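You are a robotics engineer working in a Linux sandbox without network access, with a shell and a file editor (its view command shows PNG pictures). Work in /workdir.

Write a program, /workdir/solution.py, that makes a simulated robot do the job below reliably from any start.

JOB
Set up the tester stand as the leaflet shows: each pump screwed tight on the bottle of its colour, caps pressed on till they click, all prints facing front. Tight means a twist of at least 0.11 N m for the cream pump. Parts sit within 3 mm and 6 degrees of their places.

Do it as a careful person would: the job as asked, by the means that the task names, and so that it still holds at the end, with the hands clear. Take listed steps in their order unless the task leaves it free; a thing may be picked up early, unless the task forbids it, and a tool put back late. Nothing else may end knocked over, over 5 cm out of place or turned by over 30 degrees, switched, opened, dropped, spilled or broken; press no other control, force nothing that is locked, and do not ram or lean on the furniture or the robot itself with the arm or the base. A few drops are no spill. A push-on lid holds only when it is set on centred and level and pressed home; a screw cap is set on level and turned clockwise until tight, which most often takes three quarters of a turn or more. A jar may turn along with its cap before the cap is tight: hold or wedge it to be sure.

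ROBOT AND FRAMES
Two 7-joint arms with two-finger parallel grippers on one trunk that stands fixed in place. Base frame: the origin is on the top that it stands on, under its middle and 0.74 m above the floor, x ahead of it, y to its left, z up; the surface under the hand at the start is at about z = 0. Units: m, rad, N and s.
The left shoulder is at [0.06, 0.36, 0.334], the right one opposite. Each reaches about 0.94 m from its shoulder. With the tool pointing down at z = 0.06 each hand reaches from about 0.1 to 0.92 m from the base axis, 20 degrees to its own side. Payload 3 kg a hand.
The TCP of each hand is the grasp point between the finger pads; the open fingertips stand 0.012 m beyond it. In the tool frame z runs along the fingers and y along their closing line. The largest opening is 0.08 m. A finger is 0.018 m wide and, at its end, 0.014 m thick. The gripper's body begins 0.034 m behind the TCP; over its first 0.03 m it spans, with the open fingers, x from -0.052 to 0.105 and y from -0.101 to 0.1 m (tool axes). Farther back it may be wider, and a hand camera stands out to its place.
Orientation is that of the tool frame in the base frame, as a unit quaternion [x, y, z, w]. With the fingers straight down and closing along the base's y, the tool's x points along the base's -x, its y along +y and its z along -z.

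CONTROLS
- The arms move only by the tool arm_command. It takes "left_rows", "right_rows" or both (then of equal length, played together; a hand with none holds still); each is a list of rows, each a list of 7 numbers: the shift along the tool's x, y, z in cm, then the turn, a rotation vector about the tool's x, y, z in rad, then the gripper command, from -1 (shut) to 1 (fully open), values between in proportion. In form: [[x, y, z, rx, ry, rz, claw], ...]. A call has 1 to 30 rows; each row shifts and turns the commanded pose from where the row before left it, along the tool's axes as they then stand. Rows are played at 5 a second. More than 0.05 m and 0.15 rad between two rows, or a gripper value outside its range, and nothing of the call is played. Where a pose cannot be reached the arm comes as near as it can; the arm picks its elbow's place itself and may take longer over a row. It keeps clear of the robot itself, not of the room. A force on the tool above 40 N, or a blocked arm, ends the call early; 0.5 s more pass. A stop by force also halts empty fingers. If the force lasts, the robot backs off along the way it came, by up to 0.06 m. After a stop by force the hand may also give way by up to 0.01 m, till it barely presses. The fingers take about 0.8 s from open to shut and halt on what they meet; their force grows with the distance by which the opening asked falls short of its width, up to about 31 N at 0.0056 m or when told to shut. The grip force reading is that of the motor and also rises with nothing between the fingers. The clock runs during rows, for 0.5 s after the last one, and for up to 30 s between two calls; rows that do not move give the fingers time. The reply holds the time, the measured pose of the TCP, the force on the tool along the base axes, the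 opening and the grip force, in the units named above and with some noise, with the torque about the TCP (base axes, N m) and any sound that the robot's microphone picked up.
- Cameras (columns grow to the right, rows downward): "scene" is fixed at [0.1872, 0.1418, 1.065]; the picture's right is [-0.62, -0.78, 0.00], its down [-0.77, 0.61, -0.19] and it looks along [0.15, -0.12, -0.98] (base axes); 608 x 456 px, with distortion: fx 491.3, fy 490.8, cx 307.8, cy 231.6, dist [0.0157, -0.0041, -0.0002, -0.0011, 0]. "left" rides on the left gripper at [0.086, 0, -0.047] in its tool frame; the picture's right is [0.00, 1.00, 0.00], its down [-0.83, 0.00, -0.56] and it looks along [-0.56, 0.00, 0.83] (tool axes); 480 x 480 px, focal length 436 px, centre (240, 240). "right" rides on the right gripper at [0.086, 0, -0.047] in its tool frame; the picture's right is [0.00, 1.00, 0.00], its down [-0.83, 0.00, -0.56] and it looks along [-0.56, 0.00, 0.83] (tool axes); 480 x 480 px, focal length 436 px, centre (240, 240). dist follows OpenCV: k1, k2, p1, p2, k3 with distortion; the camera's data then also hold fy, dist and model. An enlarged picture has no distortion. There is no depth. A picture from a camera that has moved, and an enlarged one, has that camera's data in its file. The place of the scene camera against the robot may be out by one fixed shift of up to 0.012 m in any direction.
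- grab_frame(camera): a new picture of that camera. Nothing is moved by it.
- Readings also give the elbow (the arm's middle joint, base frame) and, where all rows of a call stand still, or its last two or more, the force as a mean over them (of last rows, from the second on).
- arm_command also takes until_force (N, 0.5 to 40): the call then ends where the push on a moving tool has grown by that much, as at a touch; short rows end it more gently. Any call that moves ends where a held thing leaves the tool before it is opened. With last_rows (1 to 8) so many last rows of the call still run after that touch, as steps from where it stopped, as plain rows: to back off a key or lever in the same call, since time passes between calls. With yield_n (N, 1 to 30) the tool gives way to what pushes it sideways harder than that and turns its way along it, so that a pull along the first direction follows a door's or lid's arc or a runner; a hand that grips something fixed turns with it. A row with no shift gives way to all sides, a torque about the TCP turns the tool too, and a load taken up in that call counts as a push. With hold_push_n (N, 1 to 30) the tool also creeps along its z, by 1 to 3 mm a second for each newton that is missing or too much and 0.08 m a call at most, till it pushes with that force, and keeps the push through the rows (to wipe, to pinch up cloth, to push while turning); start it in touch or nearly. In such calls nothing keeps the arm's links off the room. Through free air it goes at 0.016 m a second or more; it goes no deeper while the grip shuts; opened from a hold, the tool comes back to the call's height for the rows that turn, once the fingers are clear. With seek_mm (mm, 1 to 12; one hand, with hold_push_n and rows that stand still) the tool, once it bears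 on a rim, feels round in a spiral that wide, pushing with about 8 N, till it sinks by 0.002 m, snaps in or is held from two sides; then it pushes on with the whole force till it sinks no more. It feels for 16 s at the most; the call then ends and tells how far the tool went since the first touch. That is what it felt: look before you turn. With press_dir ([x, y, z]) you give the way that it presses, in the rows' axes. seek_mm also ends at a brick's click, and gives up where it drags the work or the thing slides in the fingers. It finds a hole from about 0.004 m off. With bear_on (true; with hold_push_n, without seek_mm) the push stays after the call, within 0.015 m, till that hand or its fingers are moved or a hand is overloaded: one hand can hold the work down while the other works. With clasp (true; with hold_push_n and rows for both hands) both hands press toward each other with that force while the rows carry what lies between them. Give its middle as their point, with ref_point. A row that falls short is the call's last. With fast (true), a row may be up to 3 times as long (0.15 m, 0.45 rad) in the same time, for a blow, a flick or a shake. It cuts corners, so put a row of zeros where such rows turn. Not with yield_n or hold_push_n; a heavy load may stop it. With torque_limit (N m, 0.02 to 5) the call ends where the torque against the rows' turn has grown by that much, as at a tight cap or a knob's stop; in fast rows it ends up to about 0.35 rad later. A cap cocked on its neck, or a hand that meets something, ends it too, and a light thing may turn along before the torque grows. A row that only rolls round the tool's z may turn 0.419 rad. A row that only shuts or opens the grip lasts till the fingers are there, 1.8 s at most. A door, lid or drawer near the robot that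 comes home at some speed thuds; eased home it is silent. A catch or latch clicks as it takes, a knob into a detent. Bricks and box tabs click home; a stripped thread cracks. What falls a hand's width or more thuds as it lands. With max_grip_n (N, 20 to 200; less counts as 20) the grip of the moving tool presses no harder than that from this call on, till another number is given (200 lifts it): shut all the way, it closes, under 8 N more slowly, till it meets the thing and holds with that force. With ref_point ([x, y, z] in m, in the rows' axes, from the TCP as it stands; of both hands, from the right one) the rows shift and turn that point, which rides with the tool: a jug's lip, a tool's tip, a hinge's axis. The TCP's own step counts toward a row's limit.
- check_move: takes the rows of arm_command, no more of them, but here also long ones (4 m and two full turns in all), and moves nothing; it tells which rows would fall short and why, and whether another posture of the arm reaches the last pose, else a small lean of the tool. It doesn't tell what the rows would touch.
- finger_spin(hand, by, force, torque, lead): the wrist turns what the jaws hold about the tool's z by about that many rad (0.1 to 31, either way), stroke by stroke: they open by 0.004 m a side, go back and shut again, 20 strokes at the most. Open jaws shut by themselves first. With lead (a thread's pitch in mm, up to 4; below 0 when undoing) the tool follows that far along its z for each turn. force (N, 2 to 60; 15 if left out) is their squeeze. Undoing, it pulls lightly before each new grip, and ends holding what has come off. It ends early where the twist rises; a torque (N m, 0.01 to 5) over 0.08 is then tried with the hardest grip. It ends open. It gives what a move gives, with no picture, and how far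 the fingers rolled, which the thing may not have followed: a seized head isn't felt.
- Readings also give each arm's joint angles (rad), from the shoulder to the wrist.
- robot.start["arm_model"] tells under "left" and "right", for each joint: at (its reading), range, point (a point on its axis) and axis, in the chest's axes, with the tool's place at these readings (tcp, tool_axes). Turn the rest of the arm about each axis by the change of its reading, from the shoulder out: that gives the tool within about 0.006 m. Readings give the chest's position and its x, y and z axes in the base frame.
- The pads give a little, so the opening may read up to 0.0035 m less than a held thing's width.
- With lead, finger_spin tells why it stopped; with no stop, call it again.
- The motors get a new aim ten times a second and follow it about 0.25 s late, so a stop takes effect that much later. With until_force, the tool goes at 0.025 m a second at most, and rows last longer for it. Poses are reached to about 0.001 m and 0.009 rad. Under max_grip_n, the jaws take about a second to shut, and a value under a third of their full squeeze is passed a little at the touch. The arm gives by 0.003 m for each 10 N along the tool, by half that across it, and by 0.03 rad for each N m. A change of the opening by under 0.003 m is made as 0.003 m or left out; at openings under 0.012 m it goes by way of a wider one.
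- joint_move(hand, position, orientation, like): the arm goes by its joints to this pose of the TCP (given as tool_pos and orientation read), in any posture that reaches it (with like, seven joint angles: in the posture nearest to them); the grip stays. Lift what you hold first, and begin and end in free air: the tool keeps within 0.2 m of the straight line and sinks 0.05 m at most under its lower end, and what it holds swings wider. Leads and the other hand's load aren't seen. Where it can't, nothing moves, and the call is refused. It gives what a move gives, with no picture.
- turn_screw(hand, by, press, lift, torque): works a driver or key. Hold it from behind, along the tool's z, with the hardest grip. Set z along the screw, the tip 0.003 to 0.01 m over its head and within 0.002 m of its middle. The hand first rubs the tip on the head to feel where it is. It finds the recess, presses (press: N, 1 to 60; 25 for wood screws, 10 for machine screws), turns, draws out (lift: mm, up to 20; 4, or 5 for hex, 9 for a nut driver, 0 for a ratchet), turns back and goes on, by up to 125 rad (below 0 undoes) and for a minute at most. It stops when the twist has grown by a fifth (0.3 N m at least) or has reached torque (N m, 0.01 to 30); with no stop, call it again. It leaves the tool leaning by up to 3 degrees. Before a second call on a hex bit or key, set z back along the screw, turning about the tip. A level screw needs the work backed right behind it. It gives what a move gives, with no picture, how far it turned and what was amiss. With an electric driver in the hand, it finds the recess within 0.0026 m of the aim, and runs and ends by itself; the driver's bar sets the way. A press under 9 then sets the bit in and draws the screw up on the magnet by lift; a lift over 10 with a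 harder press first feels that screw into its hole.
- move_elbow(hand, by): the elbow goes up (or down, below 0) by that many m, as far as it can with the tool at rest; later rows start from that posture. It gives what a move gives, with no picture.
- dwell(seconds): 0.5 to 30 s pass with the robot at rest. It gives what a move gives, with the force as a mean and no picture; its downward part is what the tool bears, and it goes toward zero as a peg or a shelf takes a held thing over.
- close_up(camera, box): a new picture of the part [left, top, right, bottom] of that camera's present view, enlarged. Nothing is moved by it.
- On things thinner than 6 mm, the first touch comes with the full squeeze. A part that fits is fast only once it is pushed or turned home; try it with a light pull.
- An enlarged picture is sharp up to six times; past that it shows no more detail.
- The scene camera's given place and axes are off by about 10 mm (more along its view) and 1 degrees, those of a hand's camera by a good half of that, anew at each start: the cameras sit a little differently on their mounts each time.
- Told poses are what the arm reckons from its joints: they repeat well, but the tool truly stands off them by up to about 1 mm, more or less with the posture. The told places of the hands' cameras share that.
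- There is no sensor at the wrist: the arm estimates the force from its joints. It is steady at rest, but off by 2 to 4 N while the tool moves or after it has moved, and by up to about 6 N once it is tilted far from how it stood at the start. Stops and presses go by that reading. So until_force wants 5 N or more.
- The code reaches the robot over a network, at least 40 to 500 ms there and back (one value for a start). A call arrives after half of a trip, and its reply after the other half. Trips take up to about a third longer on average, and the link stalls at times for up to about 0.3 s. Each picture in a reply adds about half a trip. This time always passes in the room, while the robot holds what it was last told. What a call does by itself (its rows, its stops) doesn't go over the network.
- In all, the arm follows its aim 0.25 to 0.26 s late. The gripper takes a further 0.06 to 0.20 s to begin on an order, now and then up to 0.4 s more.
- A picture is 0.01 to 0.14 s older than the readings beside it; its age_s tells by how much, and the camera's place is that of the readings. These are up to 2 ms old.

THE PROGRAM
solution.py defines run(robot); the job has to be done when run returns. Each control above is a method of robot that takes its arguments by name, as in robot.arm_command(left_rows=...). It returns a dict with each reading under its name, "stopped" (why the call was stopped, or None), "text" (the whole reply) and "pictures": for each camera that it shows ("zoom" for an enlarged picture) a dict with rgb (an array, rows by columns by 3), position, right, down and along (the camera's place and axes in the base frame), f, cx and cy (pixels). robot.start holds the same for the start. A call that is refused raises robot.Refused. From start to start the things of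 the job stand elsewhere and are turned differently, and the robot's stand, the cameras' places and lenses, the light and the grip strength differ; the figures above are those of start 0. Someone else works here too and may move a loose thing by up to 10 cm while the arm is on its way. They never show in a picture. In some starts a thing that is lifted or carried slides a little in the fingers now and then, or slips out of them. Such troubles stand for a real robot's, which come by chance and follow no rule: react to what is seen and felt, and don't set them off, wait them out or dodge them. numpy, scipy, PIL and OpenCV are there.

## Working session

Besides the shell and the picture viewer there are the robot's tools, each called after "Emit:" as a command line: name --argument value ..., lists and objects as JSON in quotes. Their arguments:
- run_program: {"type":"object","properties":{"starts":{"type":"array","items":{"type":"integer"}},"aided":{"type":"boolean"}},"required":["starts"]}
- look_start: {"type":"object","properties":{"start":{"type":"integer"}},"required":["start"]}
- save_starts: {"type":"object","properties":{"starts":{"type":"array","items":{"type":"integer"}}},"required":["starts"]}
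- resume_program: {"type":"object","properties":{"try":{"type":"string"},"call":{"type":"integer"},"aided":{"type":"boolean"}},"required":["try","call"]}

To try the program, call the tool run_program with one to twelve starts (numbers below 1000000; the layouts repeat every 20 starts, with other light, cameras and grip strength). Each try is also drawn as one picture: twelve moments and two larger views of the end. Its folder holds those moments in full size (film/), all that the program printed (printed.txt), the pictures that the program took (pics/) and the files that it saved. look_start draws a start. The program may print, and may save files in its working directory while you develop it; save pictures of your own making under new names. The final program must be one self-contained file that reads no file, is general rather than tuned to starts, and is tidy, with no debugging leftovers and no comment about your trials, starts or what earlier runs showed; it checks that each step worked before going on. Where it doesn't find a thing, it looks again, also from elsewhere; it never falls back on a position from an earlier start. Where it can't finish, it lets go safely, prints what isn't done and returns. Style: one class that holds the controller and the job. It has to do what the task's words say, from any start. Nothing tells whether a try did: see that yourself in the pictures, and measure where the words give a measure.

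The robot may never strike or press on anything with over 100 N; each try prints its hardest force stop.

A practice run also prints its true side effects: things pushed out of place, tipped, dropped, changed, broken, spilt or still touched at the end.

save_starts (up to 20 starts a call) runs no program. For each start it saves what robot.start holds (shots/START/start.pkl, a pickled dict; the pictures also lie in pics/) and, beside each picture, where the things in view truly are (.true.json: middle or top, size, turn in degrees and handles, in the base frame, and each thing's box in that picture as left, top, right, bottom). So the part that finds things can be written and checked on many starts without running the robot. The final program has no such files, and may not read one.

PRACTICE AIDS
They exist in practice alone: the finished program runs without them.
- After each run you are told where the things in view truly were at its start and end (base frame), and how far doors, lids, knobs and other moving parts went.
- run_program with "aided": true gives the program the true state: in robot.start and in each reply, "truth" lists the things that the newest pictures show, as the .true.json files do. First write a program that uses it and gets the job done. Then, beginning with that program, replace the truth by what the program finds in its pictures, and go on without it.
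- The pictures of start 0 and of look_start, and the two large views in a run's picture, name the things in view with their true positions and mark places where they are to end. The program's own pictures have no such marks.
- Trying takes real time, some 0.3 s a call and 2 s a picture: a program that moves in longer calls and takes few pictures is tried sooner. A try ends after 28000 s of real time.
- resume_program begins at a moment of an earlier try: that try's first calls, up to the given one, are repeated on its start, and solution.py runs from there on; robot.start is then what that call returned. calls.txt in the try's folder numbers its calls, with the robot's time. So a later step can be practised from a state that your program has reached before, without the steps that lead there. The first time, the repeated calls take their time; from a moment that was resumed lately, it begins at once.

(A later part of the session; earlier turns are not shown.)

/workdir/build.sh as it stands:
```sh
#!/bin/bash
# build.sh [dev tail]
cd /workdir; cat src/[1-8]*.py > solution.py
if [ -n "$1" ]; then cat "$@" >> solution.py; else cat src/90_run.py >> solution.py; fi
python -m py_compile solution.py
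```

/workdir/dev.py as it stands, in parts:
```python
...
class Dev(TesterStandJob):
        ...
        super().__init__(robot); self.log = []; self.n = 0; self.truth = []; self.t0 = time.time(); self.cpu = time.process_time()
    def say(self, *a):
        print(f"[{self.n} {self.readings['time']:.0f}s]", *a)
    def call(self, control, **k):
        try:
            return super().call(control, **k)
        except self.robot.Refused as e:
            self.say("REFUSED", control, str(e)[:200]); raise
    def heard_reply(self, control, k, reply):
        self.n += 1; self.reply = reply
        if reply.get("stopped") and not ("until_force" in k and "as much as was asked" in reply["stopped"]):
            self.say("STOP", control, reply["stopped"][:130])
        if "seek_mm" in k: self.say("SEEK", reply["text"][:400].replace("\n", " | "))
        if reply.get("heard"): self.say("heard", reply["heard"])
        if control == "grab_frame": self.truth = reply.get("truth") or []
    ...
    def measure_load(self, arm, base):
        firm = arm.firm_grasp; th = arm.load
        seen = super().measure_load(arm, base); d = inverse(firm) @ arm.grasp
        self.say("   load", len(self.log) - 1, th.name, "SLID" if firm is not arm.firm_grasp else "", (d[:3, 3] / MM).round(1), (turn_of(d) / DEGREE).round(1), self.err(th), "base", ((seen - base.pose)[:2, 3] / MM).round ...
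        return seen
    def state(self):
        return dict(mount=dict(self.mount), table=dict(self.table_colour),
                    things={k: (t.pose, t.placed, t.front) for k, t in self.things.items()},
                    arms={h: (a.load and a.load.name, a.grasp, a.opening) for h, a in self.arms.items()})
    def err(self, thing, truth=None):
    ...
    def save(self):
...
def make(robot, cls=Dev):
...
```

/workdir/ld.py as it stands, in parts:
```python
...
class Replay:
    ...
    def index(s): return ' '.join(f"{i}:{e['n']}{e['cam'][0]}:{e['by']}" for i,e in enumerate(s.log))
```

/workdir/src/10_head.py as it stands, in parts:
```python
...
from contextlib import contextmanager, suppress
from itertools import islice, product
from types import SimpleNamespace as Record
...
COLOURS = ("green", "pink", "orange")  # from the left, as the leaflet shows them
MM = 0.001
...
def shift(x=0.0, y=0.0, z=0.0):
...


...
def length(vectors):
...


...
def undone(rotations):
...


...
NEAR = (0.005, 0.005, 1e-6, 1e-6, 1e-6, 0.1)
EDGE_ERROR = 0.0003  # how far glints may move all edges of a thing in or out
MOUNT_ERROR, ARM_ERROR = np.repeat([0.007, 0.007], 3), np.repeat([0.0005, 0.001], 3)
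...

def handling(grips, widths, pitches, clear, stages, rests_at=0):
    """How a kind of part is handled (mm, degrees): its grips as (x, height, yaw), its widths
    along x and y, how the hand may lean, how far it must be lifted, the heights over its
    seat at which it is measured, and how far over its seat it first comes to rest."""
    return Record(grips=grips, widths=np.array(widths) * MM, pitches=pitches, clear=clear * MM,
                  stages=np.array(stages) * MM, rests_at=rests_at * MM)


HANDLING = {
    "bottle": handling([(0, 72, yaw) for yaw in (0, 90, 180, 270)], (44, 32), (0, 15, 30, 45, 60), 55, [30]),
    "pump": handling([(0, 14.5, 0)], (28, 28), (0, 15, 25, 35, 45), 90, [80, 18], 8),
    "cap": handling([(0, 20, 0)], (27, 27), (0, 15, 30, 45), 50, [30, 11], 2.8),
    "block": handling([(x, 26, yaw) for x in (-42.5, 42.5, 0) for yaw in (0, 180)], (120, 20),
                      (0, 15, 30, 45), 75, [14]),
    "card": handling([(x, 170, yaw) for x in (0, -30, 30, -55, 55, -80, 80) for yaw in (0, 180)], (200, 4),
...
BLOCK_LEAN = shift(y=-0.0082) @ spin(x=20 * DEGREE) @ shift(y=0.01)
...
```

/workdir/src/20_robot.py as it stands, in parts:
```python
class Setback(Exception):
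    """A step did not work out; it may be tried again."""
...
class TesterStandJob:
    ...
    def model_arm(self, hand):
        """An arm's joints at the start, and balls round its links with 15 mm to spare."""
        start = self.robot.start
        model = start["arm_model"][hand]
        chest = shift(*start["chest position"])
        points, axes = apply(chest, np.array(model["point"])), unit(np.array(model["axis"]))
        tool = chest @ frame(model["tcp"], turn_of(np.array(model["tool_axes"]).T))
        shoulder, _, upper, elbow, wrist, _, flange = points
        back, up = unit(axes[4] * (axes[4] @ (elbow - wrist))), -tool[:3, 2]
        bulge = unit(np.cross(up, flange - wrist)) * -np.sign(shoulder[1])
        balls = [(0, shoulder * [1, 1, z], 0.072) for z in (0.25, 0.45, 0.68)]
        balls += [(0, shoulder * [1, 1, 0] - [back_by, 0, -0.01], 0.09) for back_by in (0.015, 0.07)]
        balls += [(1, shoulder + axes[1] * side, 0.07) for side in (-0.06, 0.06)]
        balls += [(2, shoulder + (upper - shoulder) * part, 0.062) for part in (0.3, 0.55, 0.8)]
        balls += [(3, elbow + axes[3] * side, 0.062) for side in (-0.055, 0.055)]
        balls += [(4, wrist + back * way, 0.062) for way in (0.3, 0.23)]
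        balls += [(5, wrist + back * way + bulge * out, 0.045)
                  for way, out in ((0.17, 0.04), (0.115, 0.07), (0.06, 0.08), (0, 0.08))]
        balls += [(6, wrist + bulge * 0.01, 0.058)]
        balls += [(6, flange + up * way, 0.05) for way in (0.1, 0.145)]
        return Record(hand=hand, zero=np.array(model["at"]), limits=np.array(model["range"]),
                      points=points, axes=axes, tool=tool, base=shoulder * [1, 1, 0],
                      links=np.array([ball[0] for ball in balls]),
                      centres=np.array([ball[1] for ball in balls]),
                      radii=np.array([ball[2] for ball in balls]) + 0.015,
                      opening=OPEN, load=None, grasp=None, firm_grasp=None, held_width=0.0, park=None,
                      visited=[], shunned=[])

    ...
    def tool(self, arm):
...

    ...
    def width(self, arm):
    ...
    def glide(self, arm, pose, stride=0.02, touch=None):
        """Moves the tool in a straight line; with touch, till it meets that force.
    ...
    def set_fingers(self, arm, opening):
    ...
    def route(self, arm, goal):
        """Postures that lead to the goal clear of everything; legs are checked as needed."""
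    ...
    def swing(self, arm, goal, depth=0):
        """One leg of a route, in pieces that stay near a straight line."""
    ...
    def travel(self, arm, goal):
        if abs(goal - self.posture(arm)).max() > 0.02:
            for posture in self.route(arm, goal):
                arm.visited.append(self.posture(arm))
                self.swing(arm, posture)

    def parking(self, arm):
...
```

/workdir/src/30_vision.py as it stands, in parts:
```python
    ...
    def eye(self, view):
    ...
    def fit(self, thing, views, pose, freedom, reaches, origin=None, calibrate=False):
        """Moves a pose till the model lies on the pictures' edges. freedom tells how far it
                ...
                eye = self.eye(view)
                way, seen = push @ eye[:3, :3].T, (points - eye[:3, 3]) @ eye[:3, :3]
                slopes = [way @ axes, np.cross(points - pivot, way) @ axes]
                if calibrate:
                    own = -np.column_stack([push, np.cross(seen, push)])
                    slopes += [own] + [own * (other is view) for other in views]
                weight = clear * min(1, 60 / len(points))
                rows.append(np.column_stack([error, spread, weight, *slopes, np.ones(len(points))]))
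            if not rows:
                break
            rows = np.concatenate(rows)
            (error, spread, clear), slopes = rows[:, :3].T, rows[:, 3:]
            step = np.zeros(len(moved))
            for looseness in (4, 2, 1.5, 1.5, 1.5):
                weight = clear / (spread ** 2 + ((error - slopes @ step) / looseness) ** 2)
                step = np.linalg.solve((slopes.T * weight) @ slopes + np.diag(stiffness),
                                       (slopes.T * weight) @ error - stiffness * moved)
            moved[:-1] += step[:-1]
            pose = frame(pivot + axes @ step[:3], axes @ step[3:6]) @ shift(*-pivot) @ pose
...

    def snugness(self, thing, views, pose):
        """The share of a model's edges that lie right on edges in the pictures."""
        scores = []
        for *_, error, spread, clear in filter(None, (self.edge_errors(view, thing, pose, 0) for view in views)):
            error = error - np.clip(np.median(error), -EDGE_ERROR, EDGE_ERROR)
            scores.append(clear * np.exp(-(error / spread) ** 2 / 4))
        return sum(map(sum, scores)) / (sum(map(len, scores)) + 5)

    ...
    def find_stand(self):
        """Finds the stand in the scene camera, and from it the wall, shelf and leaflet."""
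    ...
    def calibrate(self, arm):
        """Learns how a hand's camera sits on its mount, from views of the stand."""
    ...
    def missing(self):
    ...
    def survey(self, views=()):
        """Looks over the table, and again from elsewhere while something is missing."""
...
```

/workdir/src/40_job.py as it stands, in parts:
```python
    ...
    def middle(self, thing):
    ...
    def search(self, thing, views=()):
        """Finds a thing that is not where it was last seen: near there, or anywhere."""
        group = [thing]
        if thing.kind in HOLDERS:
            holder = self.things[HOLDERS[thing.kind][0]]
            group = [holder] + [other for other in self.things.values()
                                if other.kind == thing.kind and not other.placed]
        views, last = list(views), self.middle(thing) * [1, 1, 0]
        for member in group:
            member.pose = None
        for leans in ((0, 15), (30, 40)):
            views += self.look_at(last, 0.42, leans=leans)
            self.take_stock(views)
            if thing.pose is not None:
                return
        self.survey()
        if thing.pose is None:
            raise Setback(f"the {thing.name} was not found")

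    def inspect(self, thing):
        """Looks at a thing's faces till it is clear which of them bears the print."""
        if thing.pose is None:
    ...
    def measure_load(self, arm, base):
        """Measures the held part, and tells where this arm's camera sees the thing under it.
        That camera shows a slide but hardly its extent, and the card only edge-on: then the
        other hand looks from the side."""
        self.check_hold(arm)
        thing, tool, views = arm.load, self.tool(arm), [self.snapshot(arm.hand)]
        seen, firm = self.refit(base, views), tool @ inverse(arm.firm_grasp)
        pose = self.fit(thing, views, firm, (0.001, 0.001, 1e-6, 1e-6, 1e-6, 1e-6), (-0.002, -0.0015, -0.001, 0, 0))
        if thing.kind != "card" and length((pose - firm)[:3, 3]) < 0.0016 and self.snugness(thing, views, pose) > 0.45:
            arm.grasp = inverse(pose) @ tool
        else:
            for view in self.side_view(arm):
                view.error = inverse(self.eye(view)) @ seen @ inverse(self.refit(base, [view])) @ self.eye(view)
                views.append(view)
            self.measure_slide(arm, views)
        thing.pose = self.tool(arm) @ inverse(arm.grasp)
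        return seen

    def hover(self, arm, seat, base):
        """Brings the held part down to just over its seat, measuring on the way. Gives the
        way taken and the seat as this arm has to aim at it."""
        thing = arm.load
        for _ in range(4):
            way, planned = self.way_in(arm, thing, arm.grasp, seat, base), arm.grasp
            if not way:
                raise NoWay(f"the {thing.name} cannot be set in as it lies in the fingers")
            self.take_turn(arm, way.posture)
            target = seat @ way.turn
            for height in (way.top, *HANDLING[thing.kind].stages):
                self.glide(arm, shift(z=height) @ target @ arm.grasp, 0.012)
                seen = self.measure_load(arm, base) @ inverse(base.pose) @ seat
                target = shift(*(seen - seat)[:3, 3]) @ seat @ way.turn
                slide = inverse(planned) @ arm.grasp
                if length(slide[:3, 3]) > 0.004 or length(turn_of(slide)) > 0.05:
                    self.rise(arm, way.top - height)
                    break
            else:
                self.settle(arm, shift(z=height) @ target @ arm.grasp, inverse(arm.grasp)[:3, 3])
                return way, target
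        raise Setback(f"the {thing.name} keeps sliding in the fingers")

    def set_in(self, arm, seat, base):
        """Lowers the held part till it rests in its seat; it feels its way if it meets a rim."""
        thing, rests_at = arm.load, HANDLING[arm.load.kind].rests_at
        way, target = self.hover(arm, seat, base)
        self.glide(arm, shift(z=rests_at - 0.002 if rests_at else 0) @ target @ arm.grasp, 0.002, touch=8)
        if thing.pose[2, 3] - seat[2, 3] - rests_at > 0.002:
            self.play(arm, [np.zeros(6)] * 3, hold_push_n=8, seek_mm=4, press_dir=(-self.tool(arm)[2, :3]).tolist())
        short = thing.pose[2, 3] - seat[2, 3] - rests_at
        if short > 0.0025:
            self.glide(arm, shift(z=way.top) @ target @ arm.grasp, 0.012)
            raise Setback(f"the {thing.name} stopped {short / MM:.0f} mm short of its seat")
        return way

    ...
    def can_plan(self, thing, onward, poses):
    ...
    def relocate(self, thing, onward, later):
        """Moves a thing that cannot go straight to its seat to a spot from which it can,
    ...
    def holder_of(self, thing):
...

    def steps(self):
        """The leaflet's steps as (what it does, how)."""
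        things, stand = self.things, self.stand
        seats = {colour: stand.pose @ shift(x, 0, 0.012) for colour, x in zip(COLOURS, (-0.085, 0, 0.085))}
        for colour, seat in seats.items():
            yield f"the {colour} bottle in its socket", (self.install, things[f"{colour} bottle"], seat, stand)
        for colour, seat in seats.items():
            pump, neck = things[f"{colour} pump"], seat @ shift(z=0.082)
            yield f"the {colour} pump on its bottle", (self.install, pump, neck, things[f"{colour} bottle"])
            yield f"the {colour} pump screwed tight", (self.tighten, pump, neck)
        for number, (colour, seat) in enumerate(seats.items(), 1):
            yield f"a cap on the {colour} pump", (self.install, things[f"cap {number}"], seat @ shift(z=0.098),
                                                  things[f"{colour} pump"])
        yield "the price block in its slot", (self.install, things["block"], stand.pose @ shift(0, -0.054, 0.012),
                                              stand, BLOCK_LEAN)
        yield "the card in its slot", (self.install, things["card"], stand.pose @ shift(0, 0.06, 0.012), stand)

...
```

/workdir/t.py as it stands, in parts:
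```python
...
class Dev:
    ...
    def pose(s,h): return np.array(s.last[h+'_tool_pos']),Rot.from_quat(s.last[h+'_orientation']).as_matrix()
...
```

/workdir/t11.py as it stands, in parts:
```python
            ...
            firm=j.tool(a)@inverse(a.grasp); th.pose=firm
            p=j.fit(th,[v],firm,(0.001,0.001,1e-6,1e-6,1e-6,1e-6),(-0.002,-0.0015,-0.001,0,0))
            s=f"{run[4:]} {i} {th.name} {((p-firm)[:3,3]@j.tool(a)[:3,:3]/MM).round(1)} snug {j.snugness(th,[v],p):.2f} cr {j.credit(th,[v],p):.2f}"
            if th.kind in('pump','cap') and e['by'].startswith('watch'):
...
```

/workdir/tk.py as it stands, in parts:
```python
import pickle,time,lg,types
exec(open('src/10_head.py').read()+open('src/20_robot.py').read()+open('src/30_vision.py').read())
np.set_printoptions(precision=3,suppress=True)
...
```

```bash
cd /workdir && python - <<'EOF'
p='src/10_head.py'; s=open(p).read()
s=s.replace("def handling(grips, widths, pitches, clear, stages, rests_at=0):","def handling(grips, widths, pitches, clear, hover, rests_at=0):")
s=s.replace("""how far it must be lifted, the heights over its
    seat at which it is measured, and""","""how far it must be lifted, the height over its
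    seat at which it is last measured, and""")
s=s.replace("stages=np.array(stages) * MM","hover=hover * MM")
s=s.replace("55, [30]),","55, 30),").replace("90, [80, 18], 8)","90, 80, 8)").replace("50, [30, 11], 2.8)","50, 30, 2.8)").replace("75, [14])","75, 14)")
open(p,'w').write(s)
p='src/30_vision.py'; s=open(p).read()
s=s.replace('''            if not rows:
                break
''','''            if not rows:
                continue
''')
s=s.replace('''    def snugness(self, thing, views, pose):''','''    def snugness(self, thing, views, pose, slack=0.0):''')
s=s.replace("np.exp(-(error / spread) ** 2 / 4))","np.exp(-(error / (2 * spread + slack)) ** 2))")
open(p,'w').write(s)
p='src/40_job.py'; s=open(p).read()
s=s.replace("(way.top, *HANDLING[thing.kind].stages)","(way.top, HANDLING[thing.kind].hover)")
s=s.replace('''        pose = self.fit(thing, views, firm, (0.001, 0.001, 1e-6, 1e-6, 1e-6, 1e-6), (-0.002, -0.0015, -0.001, 0, 0))
        if thing.kind != "card" and length((pose - firm)[:3, 3]) < 0.0016 and self.snugness(thing, views, pose) > 0.45:
''','''        pose = self.fit(thing, views, firm, LEVEL, (0.004, 0.002, -0.002, -0.0015, -0.001, 0, 0))
        if (thing.kind != "card" and length((pose - firm)[:3, 3]) < 0.0016
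                and self.snugness(thing, views, pose, 0.0005) > 0.5):
''')
open(p,'w').write(s)
p='src/10_head.py'; s=open(p).read()
s=s.replace("EDGE_ERROR = ","LEVEL = (0.002, 0.002, 1e-6, 1e-6, 1e-6, 1e-6)\nEDGE_ERROR = ")
open(p,'w').write(s)
s=open('t11.py').read()
s=s.replace("(0.001,0.001,1e-6,1e-6,1e-6,1e-6),(-0.002,-0.0015,-0.001,0,0)","LEVEL,(0.004,0.002,-0.002,-0.0015,-0.001,0,0)").replace("j.snugness(th,[v],p)","j.snugness(th,[v],p,.0005)")
open('t11.py','w').write(s)
EOF
python t11.py 015_start2 015_start5 015_start3 015_start0 | cut -c1-70 | awk '{printf "%-62s", $0; if (NR%2==0) print ""}' | sed 's/ base[^s]*/  /g'
```

```text
start2 23 green bottle [ 0.6 -0.2 -0.1] snug 0.70 cr 0.89     start2 24 green bottle [ 0.7 -0.6 -0.2] snug 0.69 cr 0.89     
start2 25 green bottle [ 0.9 -0.5 -0.3] snug 0.77 cr 0.89     start2 31 pink bottle [ 1.  -0.1 -0. ] snug 0.67 cr 0.89      
start2 32 pink bottle [ 0.3 -0.2  0. ] snug 0.78 cr 0.89      start2 33 pink bottle [ 0.7 -0.2 -0. ] snug 0.72 cr 0.89      
start2 38 orange bottle [ 0.1 -0.   0. ] snug 0.68 cr 0.88    start2 39 orange bottle [ 0.6 -0.1 -0. ] snug 0.47 cr 0.89    
start2 40 orange bottle [ 0.6 -0.3 -0. ] snug 0.72 cr 0.89    start2 45 green pump [-0.1 -0.3 -0. ] snug 0.89 cr 0.84       
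start2 46 green pump [-0.4 -0.3 -0. ] snug 0.87 cr 0.85  start2 47 green pump [ 0.3 -0.3 -0. ] snug 0.90 cr 0.85  
start2 48 green pump [-0.2 -0.1  0. ] snug 0.81 cr 0.58  start2 56 pink pump [ 0.4  0.1 -0. ] snug 0.87 cr 0.81        
start2 57 pink pump [ 0.2  0.2 -0. ] snug 0.90 cr 0.83  start2 58 pink pump [ 0.3  0.1 -0. ] snug 0.90 cr 0.83  
start2 59 pink pump [1.6 0.5 0. ] snug 0.76 cr 0.54  start2 67 orange pump [ 0.4  0.1 -0. ] snug 0.91 cr 0.84      
start2 68 orange pump [ 0.1  0.3 -0. ] snug 0.89 cr 0.83  start2 69 orange pump [0.3 0.4 0. ] snug 0.89 cr 0.82  
start2 70 orange pump [ 0.7 -0.2  0. ] snug 0.80 cr 0.57  start2 78 cap 1 [ 0.2 -0.1  0. ] snug 0.86 cr 0.08            
start2 79 cap 1 [ 0.3 -0.2 -0. ] snug 0.88 cr 0.10  start2 80 cap 1 [-0.2  0.   0. ] snug 0.89 cr 0.10  
start2 81 cap 1 [ 0.5 -0.   0. ] snug 0.88 cr 0.12  start2 86 cap 2 [-0.6  0.1 -0. ] snug 0.90 cr 0.13            
start2 87 cap 2 [-0.6 -0.  -0. ] snug 0.92 cr 0.10  start2 88 cap 2 [-0.5 -0.1  0. ] snug 0.92 cr 0.11  
start2 89 cap 2 [-0.2  0.2  0. ] snug 0.92 cr 0.10  start2 94 cap 3 [-0.2 -0.2 -0. ] snug 0.94 cr 0.19            
start2 95 cap 3 [-0.5  0.2  0. ] snug 0.91 cr 0.19  start2 96 cap 3 [-0.4  0.  -0. ] snug 0.93 cr 0.19  
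start2 97 cap 3 [0.1 0.1 0. ] snug 0.92 cr 0.20  start2 102 block [-0.   0.3  0. ] snug 0.88 cr 0.89           
start2 103 block [-0.   0.2  0.1] snug 0.88 cr 0.70           start2 104 block [0.  0.4 0.2] snug 0.84 cr 0.88              
start2 110 card [0.3 0.2 0. ] snug 0.66 cr 0.51               start5 22 green bottle [ 0.2 -0.3  0. ] snug 0.71 cr 0.89     
start5 23 green bottle [ 0.4 -0.4 -0. ] snug 0.74 cr 0.89     start5 24 green bottle [ 0.  -0.3  0. ] snug 0.66 cr 0.89     
start5 30 pink bottle [-0.1 -0.5 -0. ] snug 0.84 cr 0.89      start5 31 pink bottle [-0.1 -0.1 -0. ] snug 0.92 cr 0.89      
start5 32 pink bottle [-0.3 -0.2  0. ] snug 0.93 cr 0.89      start5 37 orange bottle [ 0.5  0.1 -0. ] snug 0.81 cr 0.87    
start5 38 orange bottle [ 0.4 -0.1  0. ] snug 0.93 cr 0.89    start5 39 orange bottle [ 1.1 -0.2 -0. ] snug 0.90 cr 0.89    
start5 44 green pump [-0.4 -0.4  0. ] snug 0.85 cr 0.85       start5 45 green pump [ 0.  -0.5  0. ] snug 0.88 cr 0.86  
start5 46 green pump [ 0.1 -0.3 -0. ] snug 0.87 cr 0.86  start5 47 green pump [ 0.2 -0.2 -0. ] snug 0.82 cr 0.55  
start5 55 pink pump [-0.  -0.4 -0. ] snug 0.89 cr 0.84        start5 56 pink pump [-0.2 -0.3  0. ] snug 0.87 cr 0.84  
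start5 57 pink pump [-0.  -0.5 -0. ] snug 0.87 cr 0.84  start5 58 pink pump [ 0.3 -0.5  0. ] snug 0.82 cr 0.56  
start5 66 orange pump [ 0.4 -0.1  0. ] snug 0.89 cr 0.85      start5 67 orange pump [ 0.1 -0.2  0. ] snug 0.90 cr 0.85  
start5 68 orange pump [ 0.3 -0.1  0. ] snug 0.90 cr 0.85  start5 69 orange pump [ 0.5 -0.2  0. ] snug 0.85 cr 0.59  
start3 23 green bottle [ 0.1 -0.   0. ] snug 0.88 cr 0.89     start3 24 green bottle [0.  0.1 0. ] snug 0.89 cr 0.89        
start3 25 green bottle [ 0.3 -0.1  0. ] snug 0.94 cr 0.89     start3 31 pink bottle [-0.7  0.1  0.2] snug 0.91 cr 0.90      
start3 32 pink bottle [ 0.1  0.2 -0. ] snug 0.92 cr 0.90      start3 33 pink bottle [ 0.1 -0.1 -0. ] snug 0.92 cr 0.90      
start0 22 green bottle [ 0.6 -0.3 -0. ] snug 0.86 cr 0.87     start0 23 green bottle [0.6 0.  0. ] snug 0.84 cr 0.88        
start0 24 green bottle [ 0.6 -0.  -0. ] snug 0.87 cr 0.87     
```

```bash
cd /workdir && python - <<'EOF'
p='src/40_job.py'; s=open(p).read()
a=s.index('    def steps(self):')
s=s[:a]+'''    def seats(self):
        """Where each part belongs, by its name, in the leaflet's order."""
        sockets = [shift(x, 0, 0.012) for x in (-0.085, 0, 0.085)]
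        names = [f"{colour} {kind}" for kind in ("bottle", "pump") for colour in COLOURS]
        names += ["cap 1", "cap 2", "cap 3", "block", "card"]
        places = [socket @ shift(z=z) for z in (0, 0.082, 0.099) for socket in sockets]
        places += [shift(0, -0.054, 0.012), shift(0, 0.06, 0.012)]
        return {name: self.stand.pose @ place for name, place in zip(names, places)}

    def steps(self):
        """The leaflet's steps, as what each achieves and how."""
        things, seats = self.things, self.seats()

        def install(name, base="stand", entry=np.eye(4)):
            return partial(self.install, things[name], seats[name], things[base], entry)

        steps = [(f"the {colour} bottle in its socket", install(f"{colour} bottle")) for colour in COLOURS]
        for colour in COLOURS:
            pump = f"{colour} pump"
            steps.append((f"the {pump} on its bottle", install(pump, f"{colour} bottle")))
            steps.append((f"the {pump} screwed tight", partial(self.tighten, things[pump], seats[pump])))
        steps += [(f"a cap on the {colour} pump", install(f"cap {number}", f"{colour} pump"))
                  for number, colour in enumerate(COLOURS, 1)]
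        return steps + [("the price block in its slot", install("block", entry=BLOCK_LEAN)),
                        ("the card in its slot", install("card"))]

    def prepare(self):
        self.find_stand()
        arms = sorted(self.arms.values(), key=lambda arm: -length(arm.base - self.stand.pose[:3, 3]))
        self.survey([view for arm in arms for view in self.calibrate(arm)])
        self.floor = 0.0

    def free_block(self):
        """Moves the price block now if the filled stand would leave no way to fetch it."""
        block, seats = self.things["block"], self.seats()
        onward = self.onward(block, seats.pop("block") @ BLOCK_LEAN, self.stand)
        del seats["card"]
        self.inspect(block)
        if block.lost or self.holder_of(block) or not self.can_plan(block, onward, seats):
            self.relocate(block, onward, seats)

    def back_out(self):
        """Takes each hand back up the way it came; an empty one opens a little first."""
        for arm in self.arms.values():
            if arm.above is not None and length((arm.above - self.tool(arm))[:3, 3]) > 0.01:
                if not arm.load:
                    self.set_fingers(arm, max(arm.opening, self.width(arm) + 0.008))
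                self.glide(arm, arm.above, 0.012)

    def attempt(self, action):
        """Tries something a few times; tells whether it worked."""
        for _ in range(TRIES):
            try:
                action()
                return True
            except Setback as setback:
                print(f"Setback: {setback}.")
                self.back_out()
        return False

    def work(self):
        """Does the job and tells what is left undone."""
        if not self.attempt(self.prepare):
            return ["the whole job"]
        self.attempt(self.free_block)
        steps = self.steps()
        while steps and self.attempt(steps[0][1]):
            del steps[0]
        return [name for name, _ in steps]
'''
s=s.replace('''        if short > 0.0025:
            self.glide(arm, shift(z=way.top) @ target @ arm.grasp, 0.012)
''','''        if short > 0.0025:
''')
s=s.replace('''        if thing.pose is None:
            self.survey()
        if thing.pose is None:
            raise Setback(f"the {thing.name} was not found")
        for sides''','''        if thing.pose is None or thing.lost:
            self.search(thing)
        for sides''')
s=s.replace('''        views, last = list(views), self.middle(thing) * [1, 1, 0]
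        for member in group:
            member.pose = None
        for leans in ((0, 15), (30, 40)):
''','''        views, last = list(views), None if thing.pose is None else self.middle(thing) * [1, 1, 0]
        for member in group:
            member.pose, member.lost = None, False
        for leans in () if last is None else ((0, 15), (30, 40)):
''')
open(p,'w').write(s)
p='src/20_robot.py'; s=open(p).read()
s=s.replace('''        if abs(goal - self.posture(arm)).max() > 0.02:
            for posture in self.route(arm, goal):
                arm.visited.append(self.posture(arm))
                self.swing(arm, posture)
''','''        for posture in self.route(arm, goal) if abs(goal - self.posture(arm)).max() > 0.02 else ():
            arm.above = None
            arm.visited.append(self.posture(arm))
            self.swing(arm, posture)
        arm.above = self.tool(arm)
''')
s=s.replace("visited=[], shunned=[])","above=None, visited=[], shunned=[])")
open(p,'w').write(s)
p='src/10_head.py'; s=open(p).read()
s=s.replace("from itertools import","from functools import partial\nfrom itertools import")
s=s.replace("50, 30, 2.8)","50, 30, 1.8)")
s=s.rstrip('\n')+"\nTRIES = 5\n"
open(p,'w').write(s)
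p='dev.py'; s=open(p).read()
s=s.replace('''    def state(self):''','''    def attempt(self, action):
        ok = super().attempt(action); th = getattr(action, "args", [None])[0]
        self.say("done" if ok else "FAILED", getattr(action, "func", action).__name__, *([th.name, self.active.hand, self.err(th)] if th else [[t.name for t in self.missing()]]))
        return ok
    def state(self):''')
open(p,'w').write(s)
EOF
cat > r_full.py <<'EOF'
def run(robot):
    j = make(robot)
    try:
        j.say("LEFT", j.work())
    except Exception:
        traceback.print_exc(file=sys.stdout)
    finally:
        j.save()
EOF
python - <<'EOF'
s=open('/workdir/dev.py').read()
s=s.replace('''        self.say("   load", len(self.log) - 1,''','''        (self.say if firm is not arm.firm_grasp and th.kind != "card" else self.note)("   load", len(self.log) - 1,''')
s=s.replace('''        self.say("done" if ok else''','''        (self.note if ok else self.say)("done" if ok else''')
s=s.replace('''    def say(self, *a):
        print(f"[{self.n} {self.readings['time']:.0f}s]", *a)
''','''    def say(self, *a):
        print(f"[{self.n} {self.readings['time']:.0f}s]", *a); self.note(*a)
    def note(self, *a):
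        print(f"[{self.n} {self.readings['time']:.0f}s p{len(self.log)}]", *a, file=open("notes.txt", "a"))
    def back_out(self):
        self.note("SETBACK", sys.exc_info()[1]); super().back_out()
''')
s=s.replace('''            self.say("STOP", control''','''            (self.note if control == "finger_spin" else self.say)("STOP", control''')
s=s.replace('''self.say("heard", reply["heard"])''','''(self.note if reply["heard"] == "snap" else self.say)("heard", reply["heard"])''')
open('/workdir/dev.py','w').write(s)
EOF
./build.sh dev.py r_full.py
```

```text
(no output)
```

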